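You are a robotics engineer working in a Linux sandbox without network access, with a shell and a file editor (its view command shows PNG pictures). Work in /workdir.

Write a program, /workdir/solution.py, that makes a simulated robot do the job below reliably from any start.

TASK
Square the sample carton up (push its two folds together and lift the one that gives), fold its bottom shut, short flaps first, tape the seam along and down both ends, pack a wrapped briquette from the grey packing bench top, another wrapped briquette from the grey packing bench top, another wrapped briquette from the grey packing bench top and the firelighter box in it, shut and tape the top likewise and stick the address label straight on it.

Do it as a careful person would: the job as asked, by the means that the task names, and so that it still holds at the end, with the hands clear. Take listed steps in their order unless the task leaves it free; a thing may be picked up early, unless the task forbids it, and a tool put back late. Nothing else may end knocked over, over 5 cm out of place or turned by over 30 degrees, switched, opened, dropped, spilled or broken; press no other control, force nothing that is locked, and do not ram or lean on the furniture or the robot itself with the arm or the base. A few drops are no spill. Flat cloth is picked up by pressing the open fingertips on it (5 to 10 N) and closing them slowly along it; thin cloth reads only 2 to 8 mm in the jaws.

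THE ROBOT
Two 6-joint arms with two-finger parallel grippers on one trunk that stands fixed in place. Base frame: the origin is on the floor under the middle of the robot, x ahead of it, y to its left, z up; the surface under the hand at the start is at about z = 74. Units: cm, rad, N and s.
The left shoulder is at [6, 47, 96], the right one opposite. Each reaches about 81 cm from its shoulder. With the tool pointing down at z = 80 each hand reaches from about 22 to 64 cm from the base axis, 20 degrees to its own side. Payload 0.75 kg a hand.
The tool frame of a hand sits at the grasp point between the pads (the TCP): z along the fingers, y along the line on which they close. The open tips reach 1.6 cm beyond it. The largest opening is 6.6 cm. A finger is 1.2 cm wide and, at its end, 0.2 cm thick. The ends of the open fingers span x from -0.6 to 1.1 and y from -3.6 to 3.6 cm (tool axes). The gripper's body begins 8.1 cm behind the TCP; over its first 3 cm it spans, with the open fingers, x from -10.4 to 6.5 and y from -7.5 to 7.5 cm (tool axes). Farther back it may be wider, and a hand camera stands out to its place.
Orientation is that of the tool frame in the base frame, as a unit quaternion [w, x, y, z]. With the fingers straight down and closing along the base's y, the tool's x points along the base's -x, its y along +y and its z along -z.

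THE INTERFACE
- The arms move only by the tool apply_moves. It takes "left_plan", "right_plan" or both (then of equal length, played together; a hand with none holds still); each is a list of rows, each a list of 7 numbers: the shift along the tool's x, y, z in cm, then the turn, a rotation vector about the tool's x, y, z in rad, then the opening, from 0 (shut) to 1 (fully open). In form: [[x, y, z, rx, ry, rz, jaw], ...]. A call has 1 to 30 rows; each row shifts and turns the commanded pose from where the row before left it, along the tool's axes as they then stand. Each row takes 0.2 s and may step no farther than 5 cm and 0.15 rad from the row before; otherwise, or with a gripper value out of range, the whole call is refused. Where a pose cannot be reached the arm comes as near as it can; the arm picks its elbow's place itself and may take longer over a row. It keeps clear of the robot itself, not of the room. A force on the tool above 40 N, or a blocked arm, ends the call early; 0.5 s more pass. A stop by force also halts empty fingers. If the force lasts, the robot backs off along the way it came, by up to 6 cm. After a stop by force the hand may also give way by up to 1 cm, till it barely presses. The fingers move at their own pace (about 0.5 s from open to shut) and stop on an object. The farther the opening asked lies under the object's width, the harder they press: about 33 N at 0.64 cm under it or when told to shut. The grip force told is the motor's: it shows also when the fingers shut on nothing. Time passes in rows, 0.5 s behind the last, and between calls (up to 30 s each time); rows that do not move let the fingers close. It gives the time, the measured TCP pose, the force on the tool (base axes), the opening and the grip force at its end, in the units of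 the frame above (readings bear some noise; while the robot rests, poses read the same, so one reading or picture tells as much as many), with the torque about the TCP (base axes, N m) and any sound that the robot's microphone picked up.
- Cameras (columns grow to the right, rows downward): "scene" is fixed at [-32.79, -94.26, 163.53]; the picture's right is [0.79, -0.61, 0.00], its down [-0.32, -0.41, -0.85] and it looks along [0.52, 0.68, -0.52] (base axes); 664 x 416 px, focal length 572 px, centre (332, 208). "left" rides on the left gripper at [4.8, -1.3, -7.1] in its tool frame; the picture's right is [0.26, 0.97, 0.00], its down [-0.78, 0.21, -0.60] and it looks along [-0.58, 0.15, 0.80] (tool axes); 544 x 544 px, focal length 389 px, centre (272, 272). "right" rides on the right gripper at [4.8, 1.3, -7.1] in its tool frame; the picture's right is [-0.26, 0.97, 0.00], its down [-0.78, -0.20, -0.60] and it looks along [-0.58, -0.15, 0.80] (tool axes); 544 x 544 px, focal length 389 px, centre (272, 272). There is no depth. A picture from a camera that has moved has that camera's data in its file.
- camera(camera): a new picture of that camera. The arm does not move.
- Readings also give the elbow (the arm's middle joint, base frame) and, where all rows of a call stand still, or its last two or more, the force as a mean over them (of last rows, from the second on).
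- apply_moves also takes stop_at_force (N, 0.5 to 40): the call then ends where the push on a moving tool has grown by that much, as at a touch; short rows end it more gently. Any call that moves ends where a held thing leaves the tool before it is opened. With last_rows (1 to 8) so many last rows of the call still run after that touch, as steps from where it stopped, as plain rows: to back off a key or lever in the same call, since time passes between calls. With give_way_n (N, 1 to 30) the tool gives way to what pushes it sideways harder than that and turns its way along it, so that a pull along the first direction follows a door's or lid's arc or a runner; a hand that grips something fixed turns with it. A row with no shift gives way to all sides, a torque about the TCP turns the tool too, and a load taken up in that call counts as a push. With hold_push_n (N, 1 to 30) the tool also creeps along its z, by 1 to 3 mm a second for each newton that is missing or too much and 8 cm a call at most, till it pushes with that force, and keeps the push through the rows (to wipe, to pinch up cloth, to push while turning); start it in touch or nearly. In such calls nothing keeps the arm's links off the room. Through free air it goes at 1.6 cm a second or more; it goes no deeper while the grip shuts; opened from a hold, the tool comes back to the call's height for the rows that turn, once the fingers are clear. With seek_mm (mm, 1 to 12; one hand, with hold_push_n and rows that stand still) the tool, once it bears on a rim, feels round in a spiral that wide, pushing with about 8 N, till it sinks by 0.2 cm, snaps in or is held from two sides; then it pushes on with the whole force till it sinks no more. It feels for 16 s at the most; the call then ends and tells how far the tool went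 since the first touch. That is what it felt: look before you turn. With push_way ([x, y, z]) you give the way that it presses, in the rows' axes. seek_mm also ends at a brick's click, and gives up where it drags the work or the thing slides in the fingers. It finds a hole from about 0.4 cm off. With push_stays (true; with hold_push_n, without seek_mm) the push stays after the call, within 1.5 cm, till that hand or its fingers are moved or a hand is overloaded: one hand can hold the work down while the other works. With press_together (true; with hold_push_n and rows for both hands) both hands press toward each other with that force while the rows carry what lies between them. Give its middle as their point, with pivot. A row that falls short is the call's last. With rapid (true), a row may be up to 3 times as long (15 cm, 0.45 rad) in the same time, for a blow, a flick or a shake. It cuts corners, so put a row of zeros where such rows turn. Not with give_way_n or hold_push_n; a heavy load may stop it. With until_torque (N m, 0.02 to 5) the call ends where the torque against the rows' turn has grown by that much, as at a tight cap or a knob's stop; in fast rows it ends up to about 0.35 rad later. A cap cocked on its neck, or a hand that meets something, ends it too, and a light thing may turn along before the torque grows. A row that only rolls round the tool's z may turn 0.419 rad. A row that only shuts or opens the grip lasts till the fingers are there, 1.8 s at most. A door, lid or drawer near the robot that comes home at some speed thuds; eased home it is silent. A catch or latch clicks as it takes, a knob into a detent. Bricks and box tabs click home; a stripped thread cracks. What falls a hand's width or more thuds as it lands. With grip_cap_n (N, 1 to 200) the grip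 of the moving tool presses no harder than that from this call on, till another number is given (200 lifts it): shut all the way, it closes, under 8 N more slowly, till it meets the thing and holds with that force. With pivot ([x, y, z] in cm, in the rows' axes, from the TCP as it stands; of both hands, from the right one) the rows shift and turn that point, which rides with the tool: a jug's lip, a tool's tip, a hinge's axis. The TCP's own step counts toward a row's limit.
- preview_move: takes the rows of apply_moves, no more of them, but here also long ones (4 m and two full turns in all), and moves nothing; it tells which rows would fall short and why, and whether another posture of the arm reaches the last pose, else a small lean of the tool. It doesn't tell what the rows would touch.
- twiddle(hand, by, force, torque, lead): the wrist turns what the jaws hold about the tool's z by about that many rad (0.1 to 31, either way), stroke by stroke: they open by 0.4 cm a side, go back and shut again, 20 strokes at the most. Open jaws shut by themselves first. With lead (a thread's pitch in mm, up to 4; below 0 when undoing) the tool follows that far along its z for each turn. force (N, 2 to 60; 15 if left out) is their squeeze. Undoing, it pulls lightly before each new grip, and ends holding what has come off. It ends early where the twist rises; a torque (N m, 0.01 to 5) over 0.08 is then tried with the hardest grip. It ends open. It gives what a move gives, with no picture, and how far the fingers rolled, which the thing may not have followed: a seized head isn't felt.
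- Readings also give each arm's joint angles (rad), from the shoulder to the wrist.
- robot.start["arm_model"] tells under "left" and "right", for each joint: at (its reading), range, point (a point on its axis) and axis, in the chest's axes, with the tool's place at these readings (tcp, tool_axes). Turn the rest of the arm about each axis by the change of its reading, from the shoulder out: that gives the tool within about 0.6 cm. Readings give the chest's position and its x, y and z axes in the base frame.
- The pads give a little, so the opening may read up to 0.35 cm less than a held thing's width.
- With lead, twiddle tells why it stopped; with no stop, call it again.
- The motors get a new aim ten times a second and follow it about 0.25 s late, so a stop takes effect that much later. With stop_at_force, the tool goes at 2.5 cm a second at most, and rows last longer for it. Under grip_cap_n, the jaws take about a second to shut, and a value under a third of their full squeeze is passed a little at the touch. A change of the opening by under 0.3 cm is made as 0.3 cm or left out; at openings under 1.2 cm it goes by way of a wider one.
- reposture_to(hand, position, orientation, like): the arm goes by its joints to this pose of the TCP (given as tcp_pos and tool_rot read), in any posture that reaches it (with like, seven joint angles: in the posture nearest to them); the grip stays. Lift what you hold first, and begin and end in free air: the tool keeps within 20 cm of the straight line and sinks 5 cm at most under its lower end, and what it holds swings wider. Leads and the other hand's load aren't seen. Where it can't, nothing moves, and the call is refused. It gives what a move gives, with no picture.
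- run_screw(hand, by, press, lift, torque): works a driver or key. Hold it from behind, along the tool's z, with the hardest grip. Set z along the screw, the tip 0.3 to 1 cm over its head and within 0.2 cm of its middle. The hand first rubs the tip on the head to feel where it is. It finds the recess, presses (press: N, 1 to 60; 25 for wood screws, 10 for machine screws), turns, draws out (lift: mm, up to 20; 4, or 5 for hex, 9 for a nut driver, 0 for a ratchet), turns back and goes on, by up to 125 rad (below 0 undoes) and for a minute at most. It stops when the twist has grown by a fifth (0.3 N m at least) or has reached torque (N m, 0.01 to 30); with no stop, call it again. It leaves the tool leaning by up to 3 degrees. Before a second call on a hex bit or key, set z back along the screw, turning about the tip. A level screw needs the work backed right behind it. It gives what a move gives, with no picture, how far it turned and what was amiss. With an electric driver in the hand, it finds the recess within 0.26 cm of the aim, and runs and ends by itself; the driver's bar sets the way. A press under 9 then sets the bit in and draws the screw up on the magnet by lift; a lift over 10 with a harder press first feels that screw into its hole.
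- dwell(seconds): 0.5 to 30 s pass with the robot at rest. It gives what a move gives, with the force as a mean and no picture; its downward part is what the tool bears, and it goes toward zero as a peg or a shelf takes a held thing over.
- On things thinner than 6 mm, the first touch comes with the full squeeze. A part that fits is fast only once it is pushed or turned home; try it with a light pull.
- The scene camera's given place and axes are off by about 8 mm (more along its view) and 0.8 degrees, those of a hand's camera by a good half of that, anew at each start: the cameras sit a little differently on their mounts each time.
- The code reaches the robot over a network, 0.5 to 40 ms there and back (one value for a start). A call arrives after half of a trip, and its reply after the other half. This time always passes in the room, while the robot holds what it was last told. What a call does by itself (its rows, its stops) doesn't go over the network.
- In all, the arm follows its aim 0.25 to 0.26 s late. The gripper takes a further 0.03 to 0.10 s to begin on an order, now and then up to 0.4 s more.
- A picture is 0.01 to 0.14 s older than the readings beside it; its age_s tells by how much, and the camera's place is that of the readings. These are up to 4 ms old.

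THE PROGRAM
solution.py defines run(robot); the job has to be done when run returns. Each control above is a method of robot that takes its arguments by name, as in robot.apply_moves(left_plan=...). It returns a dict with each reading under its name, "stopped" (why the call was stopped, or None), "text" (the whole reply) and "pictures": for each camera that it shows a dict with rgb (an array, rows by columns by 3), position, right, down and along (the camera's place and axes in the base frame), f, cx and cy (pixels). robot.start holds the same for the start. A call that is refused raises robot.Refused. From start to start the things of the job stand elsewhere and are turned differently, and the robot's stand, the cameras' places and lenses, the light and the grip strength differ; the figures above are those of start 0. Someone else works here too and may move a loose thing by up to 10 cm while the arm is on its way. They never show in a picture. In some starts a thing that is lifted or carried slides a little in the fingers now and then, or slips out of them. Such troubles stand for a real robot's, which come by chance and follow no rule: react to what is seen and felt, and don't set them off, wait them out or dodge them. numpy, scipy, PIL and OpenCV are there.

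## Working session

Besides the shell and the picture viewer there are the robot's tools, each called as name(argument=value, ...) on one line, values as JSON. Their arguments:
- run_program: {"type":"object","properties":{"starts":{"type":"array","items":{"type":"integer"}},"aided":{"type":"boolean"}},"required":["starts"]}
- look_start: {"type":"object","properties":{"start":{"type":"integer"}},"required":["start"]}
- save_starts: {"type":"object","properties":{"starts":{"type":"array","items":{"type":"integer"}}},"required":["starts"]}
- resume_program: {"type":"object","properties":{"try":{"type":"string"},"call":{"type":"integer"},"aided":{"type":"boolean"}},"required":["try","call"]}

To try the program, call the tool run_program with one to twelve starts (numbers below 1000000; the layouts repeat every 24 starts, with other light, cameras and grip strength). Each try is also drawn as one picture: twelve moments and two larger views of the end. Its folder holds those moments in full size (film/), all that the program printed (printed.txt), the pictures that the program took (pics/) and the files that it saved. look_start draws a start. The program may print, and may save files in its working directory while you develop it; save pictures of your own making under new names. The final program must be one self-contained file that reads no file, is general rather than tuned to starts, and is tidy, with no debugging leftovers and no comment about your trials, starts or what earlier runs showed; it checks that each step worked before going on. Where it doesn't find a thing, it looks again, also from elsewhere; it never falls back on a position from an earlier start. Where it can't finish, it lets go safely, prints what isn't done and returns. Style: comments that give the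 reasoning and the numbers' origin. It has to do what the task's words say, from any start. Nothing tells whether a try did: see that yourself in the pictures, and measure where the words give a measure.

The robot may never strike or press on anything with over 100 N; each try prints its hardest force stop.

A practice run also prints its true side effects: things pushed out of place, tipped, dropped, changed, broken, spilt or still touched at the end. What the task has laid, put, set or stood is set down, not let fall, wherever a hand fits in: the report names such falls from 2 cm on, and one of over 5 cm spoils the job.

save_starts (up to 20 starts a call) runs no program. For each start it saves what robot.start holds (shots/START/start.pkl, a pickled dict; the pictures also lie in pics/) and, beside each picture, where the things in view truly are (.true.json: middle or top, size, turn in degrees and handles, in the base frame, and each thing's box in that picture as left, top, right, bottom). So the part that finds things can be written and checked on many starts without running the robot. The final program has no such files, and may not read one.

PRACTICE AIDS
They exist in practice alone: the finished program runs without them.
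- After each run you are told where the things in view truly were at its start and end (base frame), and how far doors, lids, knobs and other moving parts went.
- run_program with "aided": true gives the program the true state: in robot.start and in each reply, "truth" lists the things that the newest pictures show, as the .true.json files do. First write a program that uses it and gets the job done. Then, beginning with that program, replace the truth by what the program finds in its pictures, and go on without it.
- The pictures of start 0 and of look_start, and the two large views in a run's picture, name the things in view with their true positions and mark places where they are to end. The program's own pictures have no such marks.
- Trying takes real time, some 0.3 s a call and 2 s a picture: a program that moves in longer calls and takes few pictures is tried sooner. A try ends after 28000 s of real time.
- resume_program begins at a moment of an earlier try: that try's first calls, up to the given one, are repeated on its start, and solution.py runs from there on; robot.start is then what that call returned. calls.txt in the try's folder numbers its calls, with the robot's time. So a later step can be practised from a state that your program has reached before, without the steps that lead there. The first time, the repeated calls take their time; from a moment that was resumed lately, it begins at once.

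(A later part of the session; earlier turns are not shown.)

```bash
cd /workdir && cat src2/e_view.py src2/f_find.py src2/g_look.py
```

```text
# ----------------------------------------------------------------------------------------------
# Pictures: colour classes, a coarse search from above, and a fine fit of outlines
# ----------------------------------------------------------------------------------------------

# Corners of a finger as its own camera sees it (tool frame, y outward from the pad).
FINGER_OUTLINE = vec((-.4, 0, 1.7), (.9, 0, 1.7), (.9, .4, 1.7), (3.2, .4, -4.3), (3.2, 3, -4.3),
                     (3.2, 4.5, -7), (-3, 4.5, -9), (-3, .3, -4.3), (-3, .3, -9), (3, .3, -7.5))
RING = np.array([heading(a) for a in range(0, 360, 20)])


def ramp(value, low, high):
    return np.clip((value - low) / (high - low), 0, 1)


# Colour classes, from the logarithms of red over blue (warm), of red over green (red) and of the
# brightness (light), each counted from the grey bench's. Ratios do not change with shade or
# exposure. Warm and red measure 0.55 and 0.2 on card, 1.3 and 0.45 on tape, 1.7 and 0.75 on the
# firelighter box, 1.1 and 1.0 on the gun's plastic.
COLOURS = {
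    "warm": lambda warm, red, light: ramp(warm, .2, .42),
    "pale": lambda warm, red, light: ramp(warm, .42, .2),
    "card": lambda warm, red, light: ramp(warm, .2, .42) * ramp(warm, 1.1, .85),
    "orange": lambda warm, red, light: ramp(warm, .8, 1.05) * ramp(warm - red, .3, .5),
    "red": lambda warm, red, light: ramp(red, .3, .7) * ramp(warm - red, .65, .35),
    "solid": lambda warm, red, light: np.minimum(ramp(warm, .15, .45) + ramp(light, .1, -1.5), 1),
    "light": lambda warm, red, light: np.clip(light, -1, 1.2),
}


class View:
    """A picture from a hand's camera, and which part of it the robot itself leaves free."""

    def __init__(self, picture, arm, q, gap, other):
        self.arm, self.q, self.gap, self.other = arm, q, gap, other
        self.f, self.centre = picture["f"], vec(picture["cx"], picture["cy"]) - .5
        self.rgb = cv2.GaussianBlur(picture["rgb"].astype(np.float32), (0, 0), .7)
        self.kinds = {}
        self.place()
        self.mask()

    def place(self):
        self.pose = self.arm.tool(self.q) @ self.arm.camera

    def mask(self):
        hidden = np.zeros(self.rgb.shape[:2], np.uint8)
        parts = [self.arm.tool(self.q) @ ((FINGER_OUTLINE + self.gap / 2 * Y) * vec(1, side, 1))
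                 for side in (1, -1)]
        for centre, radius in zip(self.other[0][0], self.other[1] + .6):
            if (centre - self.pose.p) @ self.pose.z > radius + .5:
                parts.append(Pose(centre, axes(centre - self.pose.p, self.pose.x)) @ (radius * RING))
        for part in parts:
            cv2.fillConvexPoly(hidden, cv2.convexHull(self.project(part).astype(np.int32)), 1)
        self.free = 1 - cv2.dilate(hidden, np.ones((17, 17), np.uint8))

    def project(self, points):
        local = (points - self.pose.p) @ self.pose.R
        return self.centre + self.f * local[..., :2] / np.maximum(local[..., 2:], .5)

    def sees(self, point):
        column, row = self.project(point).astype(int)
        return 0 <= min(row, column) and max(row, column) < len(self.free) and self.free[row, column]

    def tones(self):
        red, green, blue = np.log(self.rgb + 6).transpose(2, 0, 1)  # 6 tames the grain in the dark
        return np.array([red - blue, red - green, green])

    def kind(self, colour):
        if colour not in self.kinds:
            warm, red, light = self.tones()
            light -= np.median(light[self.free > 0])  # the cameras expose each picture anew
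            self.kinds[colour] = np.float32(
                COLOURS[colour](warm - self.arm.cast[0], red - self.arm.cast[1], light))
        return self.kinds[colour]

    def sample(self, colour, pixels):
        """The colour class at a 2-d array of pixels, and whether they are free."""
        pixels = np.float32(pixels)
        return (cv2.remap(self.kind(colour), pixels, None, cv2.INTER_LINEAR),
                cv2.remap(self.free, pixels, None, cv2.INTER_NEAREST) > 0)

    def outline(self, solids, colour, reach):
        """Look, within `reach` pixels of the outline of convex solids, for where a colour ends.

        Gives points of the outline as mixes of the solids' corners, their outward normals, the
        edge's place along these, and the number of points at which it was looked for.
        """
        corners, first, mixes, normals = self.project(np.vstack(solids)), 0, [], []
        covered = np.zeros_like(self.free)
        for solid in solids:
            own = np.float32(corners[first:first + len(solid)])
            a = first + cv2.convexHull(own, returnPoints=False)[:, 0]
            b, first = np.roll(a, -1), first + len(solid)
            cv2.fillConvexPoly(covered, np.int32(corners[a].round()), 1)
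            if ((solid - self.pose.p) @ self.pose.z).min() > 1:
                ends = np.r_[0, np.cumsum(norm(corners[b] - corners[a]))]
                k, t = np.divmod(np.interp(np.arange(4, ends[-1], 8), ends, range(len(ends))), 1)
                a, b, pick = a[k.astype(int)], b[k.astype(int)], np.eye(len(corners))
                mixes += list(pick[a] + t[:, None] * (pick[b] - pick[a]))
                normals += list(unit(corners[b] - corners[a])[:, ::-1] * (1, -1))
        mixes, normals = np.array(mixes + [np.zeros(len(corners))]), vec(*normals, (0, 0))
        steps = np.arange(-reach - 3, reach + 3.1, .5)
        lines = (mixes @ corners)[:, None] + steps[:, None] * normals[:, None]
        value, free = self.sample(colour, lines)
        inside = cv2.remap(covered, np.float32(lines), None, cv2.INTER_NEAREST)
        sought = (free[:, abs(steps) <= 3].all(1) & ~inside[:, abs(steps - 4) <= 2].any(1)
                  & ((mixes @ np.vstack(solids))[:, 0] > 18.5))  # the robot's plate hides the rest
        drop = -gaussian_filter1d(value, 2, order=1) * minimum_filter1d(free, 13)
        best = (drop * (1 - .4 * abs(steps) / reach)).argmax(1)
        found = sought & (drop.max(1) > .06)  # a sharp, full step drops by 0.2
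        places = (lines[np.arange(len(best)), best] * normals).sum(1)
        return mixes[found], normals[found], places[found], sought.sum()


def fit(views, shape, colour, guess, spread, reaches=(24, 16, 10, 6, 4)):
    """Fit the numbers of shape(numbers), a list of convex solids, to its outlines in the views.

    Gauss-Newton with Cauchy weights; `spread` tells how far each number may be from its guess.
    Also gives the share of the outline that was found in place, and the numbers' uncertainty.
    """
    moved, each = np.zeros(len(guess)), np.eye(len(guess))
    for reach in reaches:
        solids = shape(guess + moved * spread)
        edges = [view.outline(solids, colour, reach) for view in views]

        def misses(change):
            corners = np.vstack(shape(guess + (moved + change) * spread))
            return np.concatenate([(view.project(mixes @ corners) * normals).sum(1) - places
                                   for view, (mixes, normals, places, _) in zip(views, edges)])

        miss, step = misses(0), 0 * moved
        slopes = np.column_stack([(misses(.01 * e) - miss) / .01 for e in each])
        for width in np.linspace(reach, reach / 5, 8):
            # Neighbouring points err alike, so each counts as good to a few pixels only.
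            weighted = slopes.T / (1 + ((miss + slopes @ step) / width) ** 2) / (1 + reach / 3) ** 2
            spreads = np.linalg.inv(weighted @ slopes + each)
            step = -spreads @ (weighted @ miss + moved)
        moved = moved + step
    share = (abs(misses(0)) < 2).sum() / (10 + sum(edge[3] for edge in edges))
    return guess + moved * spread, share, spread * np.sqrt(np.diag(spreads))


# The bench as a map with cells of 0.5 cm.
CELL = .5
MAP = np.stack(np.meshgrid(np.arange(10, 85, CELL), np.arange(-70, 95, CELL), 0, indexing="ij"),
               -1)[:, :, 0]


def from_above(views, colour, z, unseen=.25):
    """The map of a colour class at height z, each cell mainly from the nearest camera."""
    total, weight = unseen * 1e-9, 1e-9
    for view in views:
        value, free = view.sample(colour, view.project(MAP + z * Z))
        near = free * (MAP[..., 0] > 18) * (30 / norm(MAP + z * Z - view.pose.p)) ** 12
        total, weight = total + near * value, weight + near
    return np.float32(total / weight)


def search(layers, bearings, allowed=1.0):
    """Where a pattern fits best. Gives its score (1 at most), place and bearing.

    Each layer is a map and a pattern(u, v), which is 1 where the map should be high, -1 where
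    it should be low and else 0, in the thing's own axes.
    """
    u, v = np.meshgrid(*[np.arange(-26, 26.1, CELL)] * 2, indexing="ij")
    best = (-9, MAP[0, 0], 0)
    for b in bearings:
        score = 0
        for plan, pattern in layers:
            signs = pattern(u * cos(b) + v * sin(b), v * cos(b) - u * sin(b))
            kernel = (signs > 0) / (signs > 0).sum() - (signs < 0) / (signs < 0).sum()
            score = score + cv2.filter2D(plan, -1, np.float32(kernel)) * allowed / len(layers)
        if score.max() > best[0]:
            best = score.max(), MAP[np.unravel_index(score.argmax(), score.shape)], b
    return best


def patch(half_u, half_v, rim, at=(0, 0), rounded=0.0):
    """The pattern of a rectangle, grown by `rounded`, within a rim of another colour."""
    def pattern(u, v):
        out = np.hypot(np.maximum(abs(u - at[0]) - half_u, 0), np.maximum(abs(v - at[1]) - half_v, 0))
        return 2 * (out <= rounded) - (out < rounded + rim)
    return pattern


def corners_of(box):
    return box[0] @ (box[1] * vec(*itertools.product((-1, 1), repeat=3)))


def flat_carton(x, y, degrees):
    return Carton(Pose((x, y, BENCH + .56), axes(heading(degrees - 90), y=Z)), 2)


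def find_flat_carton(views):
    # The carton is always laid out across the bench, with its top flaps away from the packer.
    score, p, b = search([(from_above(views, "card", BENCH + 1), patch(18.5, 12.65, 2.5))],
                         range(30, 151, 3))
    if score < .45:
        raise Trouble("the flat carton is not to be seen")
    return vec(p[0], p[1], b)


def calibrate(arms, views, guess):
    """Fit both arms' errors, and the flat carton's place, to the carton's outlines.

    The spreads are those that the task gives for the cameras' mounts; those of the joints and
    shoulders are what such fits find.
    """
    spread = np.r_[np.radians([1, .3, .3, 3, 1.5, 2.5]), .5, .5, .25, [.006] * 3, [.5] * 3]

    def shape(numbers):
        for arm, own in zip(arms, numbers[3:].reshape(-1, 15)):
            arm.offset, arm.shift = own[:6], own[6:9]
            arm.camera = Pose(arm.mount.p + own[12:], rot(own[9:12]) @ arm.mount.R)
        for view in views:
            view.place()
        return [corners_of(box) for box in flat_carton(*numbers[:3]).panels()]

    numbers, share, _ = fit(views, shape, "warm", np.r_[guess, np.zeros(15 * len(arms))],
                            np.r_[3, 3, 6, np.tile(spread, len(arms))],
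                            (60, 45, 30, 20, 12, 8, 5, 4))
    if share < .6:
        shape(0 * numbers)
        raise Trouble("the pictures of the flat carton do not agree")
    for view in views:
        view.mask()
    return flat_carton(*numbers[:3])


def fit_carton(views, guess):
    """The carton's place, skew and upper flaps, from a near guess; and the share of outline found."""
    def carton(numbers):
        new = guess.moved(vec(*numbers[:2], 0), numbers[2]).skewed(guess.skew + numbers[3])
        if new.up:
            new.flaps[new.up] += numbers[4:]
        return new

    loose = np.where(guess.flaps[guess.up or TOP] == 90, .1, (15, 8, 15, 8))  # 90 is held shut
    skew = .1 if guess.skew < 3 or guess.up == TOP else 3 if guess.up else 10
    numbers, share, _ = fit(views, lambda n: [corners_of(box) for box in carton(n).panels()], "warm",
                            np.zeros(8), np.r_[2, 2, 8, skew, loose])
    numbers[4:] *= loose > 1
    return carton(numbers), share


def place_carton(views, guess):
    """Shift and turn a guess, by up to 14 cm and 40 degrees, till most of it looks like card."""
    shifts = vec(*itertools.product(np.arange(-14, 15), np.arange(-14, 15), [0]))
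    best = -1, guess
    for degrees in range(-40, 41, 5):
        points = guess.moved(0, degrees).points()[None] + shifts[:, None]
        seen = [view.sample("warm", view.project(points)) for view in views]
        score = sum(np.where(free, value, .8).mean(1) for value, free in seen)
        if score.max() > best[0]:
            best = score.max(), guess.moved(shifts[score.argmax()], degrees)
    return best[1]


class Kind:
    """How a kind of thing is found, and the room it takes, in its own frame at height z.

    marks: (colour, height, pattern) for the search; solids, colour: for the fit of its outline;
    boxes: pairs of opposite corners, while it lies; spheres, width: while it is in the jaws.
    """

    def __init__(self, z, marks, bearings, solids, colour, boxes=(), spheres=(), width=0.0):
        self.z, self.marks, self.bearings = z, marks, bearings
        self.solids, self.colour, self.boxes = solids, colour, boxes
        self.spheres, self.width = vec(*spheres), width

    def blocks(self, pose):
        return [block(pose, *corners) for corners in self.boxes]

    def refine(self, views, p, degrees):
        views = sorted(views, key=lambda view: not view.sees(p) or norm(view.pose.p - p) / 999)[:4]
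        numbers, share, _ = fit(views, lambda n: [flat(n, n[2], self.z) @ s for s in self.solids],
                                self.colour, vec(p[0], p[1], degrees), vec(1, 1, 8), (12, 8, 5, 4))
        return flat(numbers, numbers[2], self.z), share

    def find(self, views, allowed):
        layers = [(from_above(views, colour, z), pattern) for colour, z, pattern in self.marks]
        for _ in range(4):
            score, p, degrees = search(layers, self.bearings, allowed)
            if score < .36:
                break
            pose, share = self.refine(views, p + self.z * Z, degrees)
            if share > .25 and score + share > .8:
                return pose
            allowed = allowed & (norm(MAP - p) > 4)
        return None


def brick(low, high):
    return corners_of(block(Pose(), low, high))


BRIQUETTE = Kind(BENCH + 1.9, [("card", 76.4, patch(4.6, 1.6, 1.5)), ("solid", 76, patch(6, 1.9, 1.5))],
                 range(0, 180, 10),
                 [np.vstack([r * RING[:, ::-1] + u * X
                             for u, r in ((-5.9, 1.4), (-4.7, 1.9), (4.7, 1.9), (5.9, 1.4))])],
                 "solid", [((-6, -1.9, -1.9), (6, 1.9, 1.9))],
                 [(u, 0, 0, 1.9) for u in np.linspace(-4.1, 4.1, 4)], 3.64)
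FIRELIGHTERS = Kind(BENCH + 1.5, [("orange", 76.5, patch(4.5, 2.5, 2)), ("solid", 76, patch(4.5, 2.5, 2))],
                    range(0, 180, 10), [brick((-4.5, -2.5, -1.5), (4.5, 2.5, 1.5))],
                    "solid", [((-4.5, -2.5, -1.5), (4.5, 2.5, 1.5))],
                    [(u, v, 0, 1.5) for u in (-3, -1, 1, 3) for v in (-1, 1)], 4.92)
# The gun lies on its side: x runs from the handle's middle to the head, y toward the tape roll.
TAPE_GUN = Kind(BENCH + 2.9, [("red", 78, patch(6.3, 1.1, 1.5, (.3, 0))),
                              ("red", 79.3, patch(0, 0, 1.5, (13.2, 2.5), 3.75))],
                range(-180, 180, 6),
                [brick((-5.75, -.95, -1.55), (7, .95, 1.55)), 3.63 * RING + vec(12.95, 2.7, 2.4)],
                "red", [((-6, -1.2, -2), (8, 1.2, 2)), ((7.8, -3, -2.9), (18.6, 7.8, 2.9)),
                        ((17, -4.9, -2.9), (24.3, 2, 2.6))],
                [*[(u, 0, 0, 2.3) for u in (-4, -1, 2)],
                 *[(13.3 + 2.6 * u, 2.4 + 2.6 * v, 0, 3.6) for u, v, _ in RING[::3]],
                 *[(u, v, w, 1.4) for u, v in ((23, -3.6), (21, -1.5), (19.5, -3)) for w in (-1.6, 1.6)]],
                2.16)
# The label lies on its dark feeder, and its -x end stands out over the feeder's front.
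LABEL = Kind(BENCH + 7.5, [("light", 81.5, patch(5.7, 3.8, 2))], range(-85, 86, 6),
             [brick((-5.7, -3.8, -.02), (5.7, 3.8, 0))],
             "light", [((-3.5, -6, -7.5), (8.5, 6, 0)), ((-5.7, -3.8, -.3), (0, 3.8, .1))],
             [(u, v, w, 2) for u, w in ((-1.5, -1.5), (3, -4.5)) for v in (-2, 2)])
STUCK_LABEL = Kind(BENCH + 2 * LID, [("pale", BENCH + 2 * LID, patch(5.7, 3.8, 1))], range(0, 180, 6),
                   LABEL.solids, "pale")
GOODS = ["first briquette", "second briquette", "third briquette", "firelighter box"]
KINDS = {"tape gun": TAPE_GUN, "label": LABEL, GOODS[3]: FIRELIGHTERS,
         **dict.fromkeys(GOODS[:3], BRIQUETTE)}


def fit_held_gun(view, in_hand):
    """The gun's pose in the tool frame. Between the pads it can slide and turn in their plane."""
    def pose(numbers):
        return Pose((numbers[0], 0, numbers[1]), about(Y, numbers[2])) @ in_hand

    tool = view.arm.tool(view.q)
    numbers, share, _ = fit([view], lambda n: [tool @ pose(n) @ solid for solid in TAPE_GUN.solids],
                            "red", np.zeros(3), vec(.5, .5, 6), (40, 24, 16, 10, 6))
    return pose(numbers)


def taped(views, lid):
    """Whether tape lies over the whole seam, and from its ends at least 3.5 cm down the walls."""
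    faces = [(Z, np.outer(np.linspace(-10.3, 10.3, 20), X))]
    faces += [(side * X, side * (LENGTH / 2 + BOARD) * X - np.outer(np.linspace(.7, 3.5, 8), Z))
              for side in (-1, 1)]
    for normal, line in faces:
        points = lid @ (line + vec(-.5, .5)[:, None, None] * Y)
        seen = [np.prod(view.sample("orange", view.project(points)), axis=0) for view in views
                if unit(view.pose.p - points[0, 0]) @ lid.R @ normal > .2]
        if not seen or (np.max(seen, axis=0) > .4).mean() < .9:
            return False
    return True


def away_from(boxes, distance, z=BENCH + 1):
    """The cells of the map that are at least so far from the boxes."""
    return box_distance(MAP + z * Z, boxes) > distance


def find_room(views):
    """The bench's front edge, the map's cells where things may lie, and the fixed things."""
    # A wooden bench with other work adjoins on the right, and a wall 119 cm to the left of that.
    wood = np.median(from_above(views, "warm", BENCH, 1)[36:90], axis=0) > .5
    right = MAP[0, np.argmin(np.convolve(wood, np.ones(20))[19:] > 0), 1]
    along = MAP[0, :, 1] - right
    light = from_above(views, "light", BENCH, 0)
    rise = np.roll(light, -2, axis=0) - np.roll(light, 2, axis=0)
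    edge = np.median(rise[20:52, abs(along - 50) < 50], axis=1)  # the floor before it is dark
    front = MAP[20 + edge.argmax(), 0, 0] + .5 if edge.max() > .3 else 18.0
    # The leaflet is 42 cm wide and leans back by 28 degrees from a bright, straight foot.
    _, p, degrees = search([(ramp(rise, .1, .3), patch(.8, 21, 2))], range(-16, 17, 2),
                           (abs(MAP[..., 0] - front - 41) < 14) & (abs(along - 65) < 35))
    foot = flat(p, degrees)
    usable = (abs(along - 60) < 58) & away_from([block(foot, (0, -30, 0), (50, 30, 9))], 1.5)
    return front, usable, {
        "leaflet": [block(foot @ Pose(R=about(Y, 28)), (0, -22, 0), (16, 22, 30.5))],
        "room": [block(Pose(), (0, -150, 0), (150, right - 2, 90)),
                 block(Pose(), (-50, right + 118, 0), (150, 150, 250)),
                 block(Pose(), (front + 59, -150, 0), (150, 150, 250))]}


# ----------------------------------------------------------------------------------------------
# Looking for the things
# ----------------------------------------------------------------------------------------------

def camera_pose(picture):
    return Pose(picture["position"], axes(picture["along"], x=picture["right"]))


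class Looker(Mover):
    def __init__(self, robot):
        super().__init__(robot)
        self.things = {}  # the poses of the loose things on the bench
        self.front = self.usable = None  # the bench's front edge, and its free part on the map
        self.carton = None
        self.carton_was = []  # what else the carton may be like, if the last move of it failed

    def shoot(self, hand):
        arm, other = self.arms[hand], OTHER[hand]
        picture = self.robot.camera(camera=hand)["pictures"][hand]
        # The picture's own pose is newer than the last move's readings.
        read = camera_pose(picture) @ arm.mount.inv()
        q = Arm(hand).solve(read.p[None], read.R[None], self.joints(hand)[3])[0]
        return View(picture, arm, q, self.opening(hand), self.hull(other, self.joints(other)))

    def viewpoint(self, hand, at, eye, roll):
        """The open hand's pose that shows `at` above the picture's middle, clear of the fingers."""
        arm = self.arms[hand]
        sight = axes(arm.camera.z - .2 * arm.camera.y, x=X)
        R = axes(at - eye, x=unit(arm.shoulder - eye) - Z) @ about(Z, roll) @ sight.T
        return {hand: [Aim(placed(R, arm.camera.p, eye), OPEN)]}

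    def look(self, hand, at, eye):
        """A picture of a place from `eye`, or from as near to that as there is room."""
        easy = vec(28, 25 * self.arms[hand].side, 114)

        def way(part, roll):
            return self.viewpoint(hand, at, eye + part * (easy - eye), roll)

        options = itertools.product((0, .15, .3, .5, .75, 1), (0, 35, -35, 70, -70))
        self.begin(way(*self.choose("look", options, way, enough=2.5)))
        self.wait(.5)
        return self.shoot(hand)

    def overview(self, x=37):
        """Pictures of the whole bench from above."""
        return [self.look(hand, vec(x, y, BENCH), vec(x - 9, eye, 115))
                for hand, y, eye in (("left", 62, 53), ("left", 34, 35), ("left", 8, 14),
                                     ("right", 0, -7), ("right", -20, -24), ("right", -40, -41))]

    def circle(self, hand, at):
        """Pictures of a place from seven postures that differ as much as the room allows."""
        postures, chosen, views = [], [self.arms[hand].q], []
        self.park(OTHER[hand])
        for eye in self.random.uniform((19, -30, 98), (55, 60, 122), (600, 3)):
            if 27 < norm(eye - at) < 55 and unit(eye - at)[2] > .5:
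                room, paths = self.rate(self.viewpoint(hand, at, eye, self.random.uniform(-150, 150)), 3)
                postures += list(paths[hand]) if room > 3 else []
        for _ in range(min(7, len(postures))):
            apart = norm((np.array(postures)[:, None] - chosen) * vec(2, 2, 2, 1, 1.5, .6))
            chosen.append(postures[apart.min(1).argmax()])
        del chosen[0]
        while chosen:
            with contextlib.suppress(Trouble):  # one posture less does no harm
                self.travel(hand, chosen.pop(norm(chosen - self.arms[hand].q).argmin()))
                self.wait(.5)
                views.append(self.shoot(hand))
        return views

    def survey(self):
        """Calibrate the arms on the flat carton, and find everything."""
        # Till more is known, keep above all that may stand on the bench and before the leaflet.
        self.world["room"] = [block(Pose(), (x, y, 0), (150, 150, z)) for x, y, z in
                              ((0, -150, 88), (56, -150, 102), (75, -150, 200), (-50, 68, 200))]
        for hand in HANDS:
            if self.arms[hand].mount is None:
                mount = self.where(hand).inv() @ camera_pose(self.robot.start["pictures"][hand])
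                self.arms[hand].mount = self.arms[hand].camera = mount
        for hand in HANDS:
            self.settle(hand)
        self.park("right")
        views = self.overview(37 + self.random.uniform(-2, 2))
        for arm in self.arms.values():  # the bench makes up the bluer half of these pictures
            tones = np.hstack([view.tones()[:2, view.free > 0] for view in views if view.arm is arm])
            arm.cast = np.median(tones[:, tones[0] < np.median(tones[0])], axis=1)
        guess = find_flat_carton(views)
        for hand in HANDS[::-1]:
            views += self.circle(hand, vec(guess[0], guess[1], BENCH))
        self.note_carton(calibrate(list(self.arms.values()), views, guess))
        self.front, self.usable, fixed = find_room(views)
        self.world.update(fixed)
        for name in KINDS:
            self.note(name, KINDS[name].find(views, self.free_cells(name)))
        for name in KINDS:
            if name not in self.things:
                self.seek(name)

    def note(self, name, pose):
        """Record where a thing lies on the bench, or with None that it is not there."""
        self.things.pop(name, None)
        self.world.pop(name, None)
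        if pose is not None:
            self.things[name], self.world[name] = pose, KINDS[name].blocks(pose)

    def note_carton(self, carton, *instead):
        self.carton, self.carton_was, self.world["carton"] = carton, list(instead), carton.panels()

    def boxes(self, *but):
        return [box for name, boxes in self.world.items() if name not in ("bench", *but) for box in boxes]

    def free_cells(self, name, distance=1.5):
        return self.usable & away_from(self.boxes(name), distance)

    def seek(self, name):
        """Look for a thing all over the bench, then from other places."""
        for x in (40, 32):
            self.note(name, KINDS[name].find(self.overview(x), self.free_cells(name)))
            if name in self.things:
                return
        raise Trouble(f"the {name} is not to be seen")

    def see(self, name, hand):
        """Look at a thing again: it may have rolled, or someone may have moved it."""
        for height, radius in ((27, 13), (41, 24)) if name in self.things else ():
            p = self.things[name].p
            view = self.look(hand, p, p + height * Z + 8 * unit(self.arms[hand].shoulder - p))
            pose = KINDS[name].find([view], self.free_cells(name) & (norm((MAP - p)[..., :2]) < radius))
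            if pose is not None:
                return self.note(name, pose)
        return self.seek(name)

    def see_carton(self):
        """Look at the carton from both ends, and from higher up if it is not as expected."""
        lid, views, guesses = self.carton.lid, [], [self.carton] + self.carton_was
        busy = [hand for hand, arm in self.arms.items() if len(arm.load) or arm.push.any()]
        for eyes in (((-28, -6, 17), (24, 11, 19)), ((-26, 4, 30), (8, 14, 34))):
            views += [self.look(hand, self.carton.pose.p, lid @ eye + 12 * (self.carton.skew < 9) * Z)
                      for hand, eye in zip(HANDS[::-1], eyes) if hand not in busy]
            fits = [fit_carton(views, guess) for guess in guesses]
            if max(share for _, share in fits) < .7:
                fits += [fit_carton(views, place_carton(views, guess)) for guess in guesses]
            carton, share = max(fits, key=lambda found: found[1])
            if share > (.7 if len(views) < 3 else .5):
                self.note_carton(carton)
                return views
        raise Trouble("the carton is not to be made out")
```

```bash
cd /workdir && cat exp/dv.py exp/o.py mk.py m ed.py lg.py show.py sim.py simall
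```

```text
NAMES=('front','left','back','right')
def truecarton(T,old=None):
    sk=[T[k]['now'] if k!='back wall' else 180-T[k]['now'] for k in('left wall','right wall','back wall') if k in T]
    C=Carton(Pose(),np.mean(sk) if sk else old.skew if old else 90);A=[];B=[];DA=[];DB=[]
    for i,k in enumerate(NAMES):
        f=C.wall(i)[0];w=T.get(k+' wall' if i else 'sample carton')
        if w: A.append(f.p-.15*f.y);B.append(w['centre'])
        if w and i: DA.append(-Z);DB.append(w['axis'])
        for e,n in((BOTTOM,'bottom'),(TOP,'top')):
            t=T.get(f'{k} {n} flap');C.flaps[e][i]=t['now'] if t else np.nan
            if t: g=C.flap(e,i);A+=[g.p-.15*f.y,g.p-.15*f.y+3.8*g.z];B+=[t['pivot'],t['centre']];DA.append(-g.x);DB.append(t['axis'])
    A=np.array(A);B=np.array(B,float)
    R=Rotation.align_vectors(np.vstack([B-B.mean(0),5*np.array(DB)]),np.vstack([A-A.mean(0),5*np.array(DA)]))[0].as_matrix()
    C.pose=Pose(B.mean(0)-R@A.mean(0),R);return C
def why(j,ways,touch=(),ignore=(),poke=()):
    rows=interpolate({h:j.aims(h,w) for h,w in ways.items()},2.5,.2);H={};out='';paths=j.rate(ways,99)[1]
    for h,(P,R,g,_) in rows.items():
        Q=paths[h];low=JOINT_LOW.copy();low[2]=ELBOW_OFFSET+.3;m=np.minimum(Q-low,JOINT_HIGH-Q);k=np.unravel_index(m.argmin(),m.shape)
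        out+=f' {h[0]}/{len(Q)}:'+(f' joint{k[1]} r{k[0]} {20*m.min():.1f};' if m.min()<.05 else '')+(f' wrist {wrist_room(Q):.1f};' if wrist_room(Q)<1 else '');c,r=H[h]=j.hull(h,Q,g)
        for n,b in j.world.items():
            if n in ignore: continue
            d=box_distance(c,b)-r
            if n in touch: d[:,:FINGERS]=99;d[:,FINGERS+len(BODY)+9:]=99
            if n in poke: d[:,[0,len(FINGER)]]=99
            k=np.unravel_index(d.argmin(),d.shape)
            if d.min()<1: out+=f' {n} r{k[0]} s{k[1]} {d.min():.1f};'
    if len(H)==2:
        (c,r),(c2,r2)=H['left'],H['right'];d=norm(c[:,:,None]-c2[:,None])-r[:,None]-r2-1;k=np.unravel_index(d.argmin(),d.shape)
        if d.min()<1: out+=f' apart {[int(v) for v in k]} {d.min():.1f}'
    return out
def fl(v): return '['+' '.join('%.0f'%x for x in v)+']'
def f1(v): return '['+' '.join('%.1f'%x for x in v)+']'
class Job(Job):
    k=0;loud=1
    def shoot(s,hand):
        v=super().shoot(hand);s.robot.acc={**s.robot.__dict__.get('acc',{}),**s.robot.fresh};return v
    def choose(s,what,options,make,*a,**kw):
        options=list(options);kinds={k:v for k,v in kw.items() if k in('touch','poke','ignore')};quiet=what=='look' or GOODS[0] in kw.get('ignore',())
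        try: o=super().choose(what,options,make,*a,**kw)
        except Trouble:
            if not quiet and options: o=max(options,key=lambda o:s.rate(make(*o),**kinds)[0]);print('  NO ROOM',what,[x for x in o if not isinstance(x,Aim)],why(s,make(*o),**kinds))
            raise
        r=0 if quiet else s.rate(make(*o),**kinds)[0]
        if not quiet and (s.loud>1 or s.loud and r<-.3): print('  ',what,[x for x in o if not isinstance(x,Aim)],'%.1f'%r,why(s,make(*o),**kinds))
        return o
    def see_carton(s):
        s.robot.acc={}
        try: return super().see_carton()
        finally:
            C=s.carton;t=''
            if any('flap' in k for k in s.robot.acc):
                T=truecarton(s.robot.acc,C);t='err '+f1([*(C.pose.p-T.pose.p),bearing(C.pose.x)-bearing(T.pose.x)])+' true %.0f '%T.skew+fl(T.flaps[C.up or 1])+(' TILT %.2f'%T.pose.z[2] if .02<abs(T.pose.z[2])<.999 else '')
            if s.loud: print(f'  #{s.robot.n} carton',f1([*C.pose.p[:2],bearing(C.pose.x)]),'%.0f'%C.skew,fl(C.flaps[C.up or 1]),'sh %.2f'%LAST[0],t)
    def see(s,name,hand):
        super().see(name,hand);P=s.things[name];key={'tape gun':'red tape gun','label':'address label'}.get(name,name if 'box' in name else 'wrapped briquette')
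        T=[t for t in (s.robot.pics[-1]['truth'] or []) if t['name']==key] if s.robot.pics else [];e=''
        if T: t=min(T,key=lambda t:norm(P.p-t['centre']));e='err '+f1([*(P.p-t.get('handles',[t['centre']])[0])[:2],(bearing(P.x)-t['yaw']+45)%90-45])
        if s.loud: print(f'  #{s.robot.n} {name}',f1([*P.p[:2],bearing(P.x)]),e)
LAST=[0]
_fc=fit_carton
def fit_carton(v,g):
    r=_fc(v,g);k=id(v[-1]);LAST[:]=[max(r[1],LAST[0]) if LAST[-1] is v[-1] else r[1],v[-1]];return r
_fg=fit_held_gun
def fit_held_gun(v,g):
    r=_fg(v,g);N=GUN_HOLD.pose.inv();print('   in hand',f1(r@GUN_ROLLER-N@GUN_ROLLER),f1(np.degrees(rotvec(r.R@N.R.T))));return r
UPTO=99;VERB=()
def main(j):
    S=j.steps()
    while j.k<min(len(S),UPTO):
        s=j.robot;s.verbose=j.k in VERB;s.states[s.n]=plain({k:v for k,v in j.__dict__.items() if k not in('robot','reply')})
        if j.loud: print(f'== {j.k} {S[j.k][0]} @{s.n} t={j.reply["t"]}')
        if not j.attempt(*S[j.k]): print('GAVE UP');return
        j.k+=1
    for h in HANDS: j.park(h)
    print('END',j.robot.n,j.reply['t'])
ATTEMPTS=2;UPTO=7
import sys,pickle,glob,os
# mk.py [final] exp/x.py [run[:start] call]
a=sys.argv[1:];files=[x for x in a if x.endswith('.py')];rest=[x for x in a if not x.endswith('.py') and x!='final']
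src=sorted(glob.glob('/workdir/src2/*.py'))
if 'final' in a: src=[s for s in src if 'z_dev' not in s]
t=''.join(open(f).read() for f in src)+''.join('\n'+open(f).read() for f in files)
if rest:
    r=rest[0].split(':');d=glob.glob(f'/workdir/runs/{int(r[0]):03d}_start{r[1] if len(r)>1 else "*"}')[0]
    st=pickle.load(open(d+'/log.pkl','rb'))['states'][int(rest[1])]
    t+=f'\nSTATE=pickle.loads({pickle.dumps((int(rest[1]),st))!r})\n'
open('/workdir/solution.py','w').write(t)
#!/bin/bash
cd /workdir; python3 mk.py exp/dv.py exp/o.py "$@"
def sub(f,a,b,n=1):
    f='/workdir/src2/'+[x for x in __import__('os').listdir('/workdir/src2') if x[0]==f][0] if len(f)==1 else f
    t=open(f).read();assert a in t,(f,a);assert n!=1 or t.count(a)==1,('many',a);open(f,'w').write(t.replace(a,b))
def between(f,a,b,new):
    f='/workdir/src2/'+[x for x in __import__('os').listdir('/workdir/src2') if x[0]==f][0]
    t=open(f).read();i=t.index(a);k=t.index(b,i+len(a)) if b else len(t);open(f,'w').write(t[:i]+new+t[k:])
exec(open('/workdir/d2.py').read())
a=sys.argv[1].split(':');L=load(a[0],a[1] if len(a)>1 else '*');lo,hi=map(int,sys.argv[2].split('-'));hs=sys.argv[3] if len(sys.argv)>3 else 'lr'
for n,name,r in L['log']:
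    if lo<=n<=hi:
        S=unplain(L['states'][n]);F=S['carton'].lid if len(sys.argv)<5 else Pose();o=f'#{n} {name[:3]}'
        for h in HANDS:
            if h[0] in hs:
                A=S['arms'][h];m=A.tool(np.delete(r[h+'_joint angles'],2));c=A.tool()
                o+=f" | {h[0]} {f1(F.inv()@(c@BALL))} d{f1((m@BALL-c@BALL)@F.R)} P{fl(A.push[:3]@F.R)} F{fl(np.array(r[h+'_ft_force'])@F.R)} g{r[h+'_finger_gap']:.1f}"
        print(o,r.get('heard',''),(r['stopped'] or '')[:80])
import sys
from dev import *
# show.py run[:start] cam cols scale [call numbers]
a=sys.argv[1].split(':');L=load(int(a[0]),'start'+a[1] if len(a)>1 else '');cams=sys.argv[2];crop=None;sel=sys.argv[5:]
if sel and sel[0].startswith('c='): crop=list(map(int,sel[0][2:].split(',')));sel=sel[1:]
def ok(n): return not sel or any((int(s.split('-')[0])<=n<=int(s.split('-')[-1])) for s in sel)
P=[p for p in L['pics'] if p['cam'][0] in cams and ok(p['n'])]
sheet([p['rgb'] if not crop else p['rgb'][crop[1]:crop[3],crop[0]:crop[2]] for p in P],int(sys.argv[3]),'a.png',float(sys.argv[4]),['%d%s'%(p['n'],p['cam'][0]) for p in P])
# ideal-robot, ideal-perception dry run of the plans: sim.py START...
exec(open('/workdir/d2.py').read())
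import os,time
def world(st):
    f=f'/workdir/tmp/w{st}.pkl'
    if not os.path.exists(f):
        V,T,B,F,x=calviews(62,st);r=Fake();r.start=load(62,st)['log'][-1][2];j=Job(r);j.arms={v.arm.hand:v.arm for v in V}
        j.note_carton(flat_carton(*x));j.front,j.usable,fx=find_room(V);j.world.update(fx)
        for n in KINDS: j.note(n,KINDS[n].find(V,j.free_cells(n)))
        pickle.dump((r.start,plain({k:v for k,v in j.__dict__.items() if k not in('robot','reply')})),open(f,'wb'))
    return pickle.load(open(f,'rb'))
class R:
    class Refused(Exception): pass
    n=0;states={}
    def any(s,**kw):
        o=dict(s.start);o['stopped']=None;s.n+=1
        for h,a in j.arms.items():
            o[h+'_joint angles']=np.insert(a.q,2,0);o[h+'_finger_gap']=KINDS[j.held[h][0]].width if h in j.held else a.gap
            for row in kw.get(h+'_plan',[]): assert np.linalg.norm(row[:3])<=5 and np.linalg.norm(row[3:6])<=.15 and 0<=row[6]<=1,row
        return o
    apply_moves=dwell=reposture_to=any
class Ideal(Job):
    def shoot(s,hand): return hand
    def see(s,name,hand): p=s.things[name].p;s.look(hand,p,p+27*Z+8*unit(s.arms[hand].shoulder-p))
    def see_carton(s): return Looker.see_carton(s)
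    def attempt(s,what,step,*a):
        t=time.time()
        try: step(*a)
        except Trouble as e: print('FAIL',what,e);return False
        if time.time()-t>8: print('   slow',what,round(time.time()-t))
        return True
    def drag(s,g): a=s.carton.pose;super().drag(g);b=s.carton.pose;print('   drag',fl([*a.p[:2],bearing(a.x)]),fl([*b.p[:2],bearing(b.x)]))
    def shift(s,n,*a): p=s.things[n].p;super().shift(n,*a);P=s.things[n];print('   shift',n[:5],fl(p[:2]),fl([*P.p[:2],bearing(P.x)]))
    def choose_spot(s): super().choose_spot();print('   spot',f1([*s.spot.p[:2],bearing(s.spot.x)]))
fit_carton=lambda v,g:(g,1);fit_held_gun=lambda v,g:g;taped=lambda *a:True
Kind.refine=lambda s,v,p,d:(flat(p,d,s.z),1)
STUCK_LABEL.find=lambda *a:j.carton.lid@flat((0,3),0,0)
Ideal.loud=int(os.environ.get('L',0));UPTO=int(os.environ.get('U',99))
for st in sys.argv[1:]:
    print('#### start',st);r=R();r.start,S=world(int(st));j=Ideal(r);j.__dict__.update(unplain(S));j.k=1;main(j)
(./py sim.py 24 25 26 27 28 > tmp/o1 2>&1 &  ./py sim.py 30 31 33 39 44 > tmp/o2 2>&1; wait); cat tmp/o1 tmp/o2 | grep -Ev "\] \[30 (0|-1|-2) "
```

```bash
cd /workdir && cat runs/064_start27/printed.txt | head -40; ./py lg.py 64 154-184; ls runs/064_start27 runs/064_start27/film; nproc
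```

```text
== 4 fold the bottom's long flaps @146 t=325.0
  #153 carton [36.3 19.7 65.5] 88 [-2 84 -1 84] sh 0.78 err [-0.2 -0.4 0.0 -0.4] true 87 [-1 97 -1 98]
  #183 carton [37.9 18.1 66.1] 87 [-1 85 20 83] sh 0.73 err [-0.2 -0.3 0.0 -0.3] true 87 [-1 97 20 98]
Trying to fold the bottom's long flaps: a long flap has not folded.
#184 reposture left [ 0.    0.01  0.    0.01 -0.   -0.    0.  ]
#185 reposture right [ 0.    0.02  0.    0.01 -0.    0.    0.  ]
  #191 carton [37.9 18.1 66.2] 87 [-0 85 20 83] sh 0.73 err [-0.3 -0.3 0.0 -0.1] true 87 [-1 97 20 98]
  #200 carton [36.1 20.1 68.9] 90 [-2 85 20 83] sh 0.83 err [-0.2 -0.3 0.0 -0.5] true 90 [-1 97 20 98]
  #226 carton [36.2 19.9 69.6] 90 [-1 83 54 83] sh 0.88 err [-0.2 -0.4 0.0 -0.4] true 90 [-1 97 54 98]
  #250 carton [36.6 19.7 71.5] 88 [53 83 54 84] sh 0.84 err [-0.2 -0.4 0.0 -0.4] true 88 [54 97 53 98]
== 5 tack the bottom shut @250 t=560.8
  #256 carton [36.6 19.7 71.6] 89 [54 85 54 85] sh 0.83 err [-0.2 -0.4 0.0 -0.3] true 88 [54 97 53 98]
  #261 carton [36.6 19.8 71.8] 87 [90 90 90 90] sh 0.84 err [-0.1 -0.3 0.0 -0.3] true 88 [90 97 91 98]
  #264 tape gun [30.0 49.2 11.2] 
   in hand [-0.4 0.0 0.1] [0.0 -0.6 0.0]
#275 l [ 40.4  34.5 109.5] d [-0.1 -0.1  0.3] r2.4 F [ 2. -3.  4.] g 2.18  {'heard': 'rip, rip, rip, rip'}
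#276 l [43.5 43.9 98.2] d [-0.  -0.7  0.5] r10.3 F [1. 1. 5.] g 2.38  {'heard': 'rip, rip, rip'}
#280 l [ 42.1  39.6 101.7] d [ 0.2 -0.   1.3] r11.5 F [2. 2. 6.] g 2.48  {'heard': 'rip'}
#285 l [ 44.1  45.8 112.8] d [ 0.  -0.  -0.2] r0.5 F [ 2.  1. -6.] g 2.27  {'heard': 'snap'}
  #290 carton [36.3 19.7 71.7] 88 [90 90 90 90] sh 0.86 err [-0.3 -0.4 0.0 -0.1] true 88 [91 98 91 99]
== 6 tape the bottom @290 t=633.5
  #293 carton [36.3 19.7 71.8] 88 [90 90 90 90] sh 0.87 err [-0.3 -0.4 0.0 -0.1] true 88 [91 98 91 99]
   in hand [-0.4 0.0 0.1] [0.0 0.4 0.0]
#300 l [ 27.3  -3.7 101.5] d [ 0.1  0.2 -0.7] r0.5 F [-2. -5. -8.] g 2.29  {'heard': 'rip'}
#301 l [ 30.7   6.8 109.7] d [-0.7 -0.3 -0.6] r2.6 F [-1. -4. -2.] g 2.18  {'heard': 'rip'}
#302 l [ 36.9  25.5 110.1] d [-0.4 -0.4 -0.8] r3.8 F [-0. -6. -0.] g 2.72  {'heard': 'rip'}
#303 l [ 42.4  42.1 106.8] d [ 0.2  0.1 -0.2] r1.7 F [ 0. -1. -2.] g 2.18  {'heard': 'snap'}
  #332 carton [50.1 19.5 9.4] 88 [90 90 90 90] sh 0.84 err [-0.1 -0.5 0.0 0.0] true 88 [90 97 90 98]
Trying to tape the bottom: the tape is not all along the seam and down both ends.
#333 reposture left [ 0.    0.01  0.    0.01 -0.   -0.    0.  ]
#334 reposture right [ 0.    0.02  0.    0.01 -0.    0.    0.  ]
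  #340 carton [50.1 19.5 9.0] 88 [90 90 90 90] sh 0.82 err [-0.2 -0.5 0.0 -0.4] true 88 [90 97 90 98]
  #343 tape gun [32.5 49.3 11.0] err [0.1 -0.4 0.0]
   in hand [-0.1 0.0 1.3] [0.0 -3.2 0.0]
Trying to tape the bottom: the left arm cannot reach along its way.
#355 reposture left [ 0.    0.01  0.    0.01 -0.    0.    0.  ]
#356 reposture right [ 0.    0.02  0.    0.01 -0.    0.    0.  ]
GAVE UP
#154 app | l [18.6 7.8 13.3] d[0.2 -0.1 -0.0] P[0 0 0] F[-1 2 -1] g6.6 | r [-5.8 -11.5 8.6] d[-0.0 0.1 0.3] P[0 0 0] F[-7 2 -2] g0.0  
#155 app | l [-12.2 16.2 -2.5] d[0.3 -0.0 0.0] P[0 0 0] F[0 -1 0] g0.0 | r [-5.8 -11.5 8.6] d[0.1 -0.1 0.2] P[0 0 0] F[-5 2 -0] g0.0  
#156 app | l [-5.2 10.8 -2.2] d[0.2 0.1 -0.2] P[0 0 0] F[0 -1 1] g0.0 | r [-5.8 -11.5 8.6] d[0.1 -0.1 0.2] P[0 0 0] F[-4 1 -0] g0.0  
#157 app | l [-5.2 8.3 -2.2] d[0.2 -0.1 -0.1] P[0 0 0] F[1 2 0] g0.0 | r [-5.8 -9.8 5.6] d[0.2 -0.2 -0.7] P[0 0 0] F[7 -1 -0] g0.0  
#158 app | l [-5.2 8.3 -2.2] d[0.3 -0.0 -0.4] P[0 -2 0] F[2 4 0] g0.0 | r [-5.8 -8.6 5.8] d[0.2 -0.1 -0.7] P[-1 3 -1] F[6 -4 0] g0.0  
#159 app | l [-5.2 8.3 -2.2] d[0.2 -0.1 -0.3] P[0 -4 0] F[1 7 -1] g0.0 | r [-5.8 -7.5 5.9] d[0.1 0.5 -0.5] P[-2 6 -1] F[7 -6 3] g0.0  
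#160 app | l [-5.2 8.3 -2.2] d[0.2 -0.1 -0.4] P[0 -3 0] F[1 7 -3] g0.0 | r [-5.8 -6.5 5.7] d[0.1 -0.1 -0.3] P[-3 6 -0] F[4 -6 3] g0.0  
#161 app | l [-5.2 8.3 -2.2] d[0.2 -0.0 -0.4] P[0 -4 0] F[1 7 -3] g0.0 | r [-5.8 -5.5 5.4] d[0.1 -0.9 0.2] P[-4 6 0] F[7 -7 3] g0.0  
#162 app | l [-5.2 8.3 -2.2] d[0.2 0.0 -0.4] P[0 -4 0] F[1 9 -1] g0.0 | r [-5.8 -4.6 4.9] d[-0.0 -1.5 0.2] P[-5 7 0] F[4 -8 4] g0.0  
#163 app | l [-5.2 8.3 -2.2] d[0.2 -0.0 -0.3] P[-0 -5 0] F[3 9 0] g0.0 | r [-5.8 -4.6 4.9] d[0.2 1.3 0.2] P[-5 8 -0] F[6 -6 3] g0.0  
#164 app | l [-5.2 8.3 -2.2] d[0.4 -0.4 -0.1] P[0 -4 0] F[0 1 -0] g0.0 | r [-5.8 -4.6 4.9] d[0.0 4.5 -0.0] P[-5 7 -1] F[3 1 -0] g0.0  
#165 app | l [-5.2 8.3 -2.2] d[0.3 -0.4 -0.0] P[0 -2 0] F[0 -0 1] g0.0 | r [-5.8 -4.6 4.9] d[-0.1 1.5 -0.0] P[-4 3 -1] F[-5 -0 -2] g0.0  
#166 app | l [-5.2 8.3 -2.2] d[0.1 -0.4 0.0] P[0 -1 0] F[0 -0 2] g0.0 | r [-5.8 -4.6 4.9] d[-0.0 1.1 0.1] P[-3 1 -1] F[-2 0 0] g0.0  
#167 app | l [-5.2 8.3 -2.2] d[0.2 -0.2 -0.2] P[-0 0 0] F[0 1 -1] g0.0 | r [-5.8 -3.9 4.5] d[-0.1 0.1 0.3] P[-2 -1 -2] F[2 -0 2] g0.0  
#168 app | l [-5.2 8.3 -2.2] d[0.1 -0.2 -0.1] P[-0 1 0] F[-0 0 0] g0.0 | r [-5.8 -3.3 4.0] d[-0.2 -0.7 -0.6] P[-2 -2 -3] F[1 -0 2] g0.0  
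#169 app | l [-5.2 8.3 -2.2] d[0.1 -0.2 -0.1] P[-0 1 0] F[0 -0 0] g0.0 | r [-5.8 -2.8 3.4] d[-0.2 -1.1 -0.5] P[-1 -2 -3] F[1 -0 2] g0.0  
#170 app | l [-5.2 8.3 -2.2] d[0.1 -0.2 -0.1] P[0 0 0] F[-1 -1 1] g0.0 | r [-5.8 -2.8 3.4] d[-0.2 -0.4 -0.6] P[-1 -1 -2] F[-1 -0 2] g0.0  
#171 app | l [-5.2 8.3 -2.2] d[0.1 -0.2 -0.1] P[-0 1 0] F[1 -0 0] g0.0 | r [-5.8 -2.4 2.7] d[-0.0 -0.8 0.0] P[-0 -1 -1] F[1 0 2] g0.0  
#172 app | l [-5.2 8.3 -2.2] d[0.1 -0.2 -0.1] P[-0 1 0] F[0 0 1] g0.0 | r [-5.8 -2.0 2.0] d[-0.1 -0.8 0.0] P[-0 -1 -1] F[0 1 2] g0.0  
#173 app | l [-5.2 8.3 -2.2] d[0.0 -0.2 -0.1] P[-0 1 0] F[1 1 2] g0.0 | r [-5.8 -1.8 1.2] d[-0.0 -0.9 -0.1] P[0 -1 -2] F[1 -1 2] g0.0  
#174 app | l [-5.2 8.3 -2.2] d[0.0 -0.2 -0.1] P[-0 1 0] F[1 1 1] g0.0 | r [-5.8 -1.7 0.4] d[0.0 -1.0 -0.0] P[0 -1 -1] F[1 0 2] g0.0  
#175 app | l [-5.2 8.3 -2.2] d[-0.0 -0.2 -0.1] P[0 0 0] F[0 0 1] g0.0 | r [-5.8 -1.7 0.4] d[-0.0 -0.1 -0.2] P[-0 -0 -1] F[-0 -0 1] g0.0  
#176 dwe | l [-5.2 8.3 -2.2] d[0.0 -0.3 -0.1] P[0 0 0] F[0 0 1] g0.0 | r [-5.8 -1.7 0.4] d[-0.1 -0.1 -0.7] P[-0 -0 -1] F[-0 0 0] g0.0  
#177 app | l [-5.2 10.8 -2.2] d[0.3 -0.2 -0.0] P[0 0 0] F[-1 -3 -2] g0.0 | r [-5.8 -1.7 8.4] d[0.1 -0.0 -0.9] P[0 0 0] F[1 1 -2] g0.0  
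#178 app | l [-5.2 10.8 -2.2] d[0.4 -0.1 -0.1] P[0 0 0] F[-3 -2 -1] g0.0 | r [-20.3 -4.9 11.9] d[0.3 -0.0 -0.6] P[0 0 0] F[6 -1 0] g6.5  
#179 dwe | l [-5.2 10.8 -2.2] d[0.4 -0.2 -0.0] P[0 0 0] F[-2 -3 -2] g0.0 | r [-20.3 -4.9 11.9] d[0.3 -0.0 -0.6] P[0 0 0] F[6 -2 1] g6.5  
#181 app | l [17.9 7.4 13.3] d[0.1 -0.2 -0.1] P[0 0 0] F[-1 3 -2] g6.6 | r [-20.3 -4.9 11.9] d[0.2 -0.1 -0.5] P[0 0 0] F[5 -1 0] g6.5  
#182 dwe | l [17.9 7.4 13.3] d[0.1 -0.2 -0.0] P[0 0 0] F[-1 4 -2] g6.6 | r [-20.3 -4.9 11.9] d[0.2 -0.1 -0.4] P[0 0 0] F[3 -0 0] g6.5  
#184 rep | l [18.8 9.4 13.3] d[0.1 -0.1 -0.0] P[0 0 0] F[-0 1 -1] g6.6 | r [-19.5 -2.5 11.9] d[0.2 -0.1 -0.4] P[0 0 0] F[3 -1 0] g6.5  
runs/064_start27:
calls.txt
film
film.png
log.pkl
pics
printed.txt
solution.py

runs/064_start27/film:
00_0s.png
01_26s.png
02_58s.png
03_102s.png
04_132s.png
05_175s.png
06_222s.png
07_289s.png
08_365s.png
09_546s.png
10_672s.png
11_789s.png
2
```

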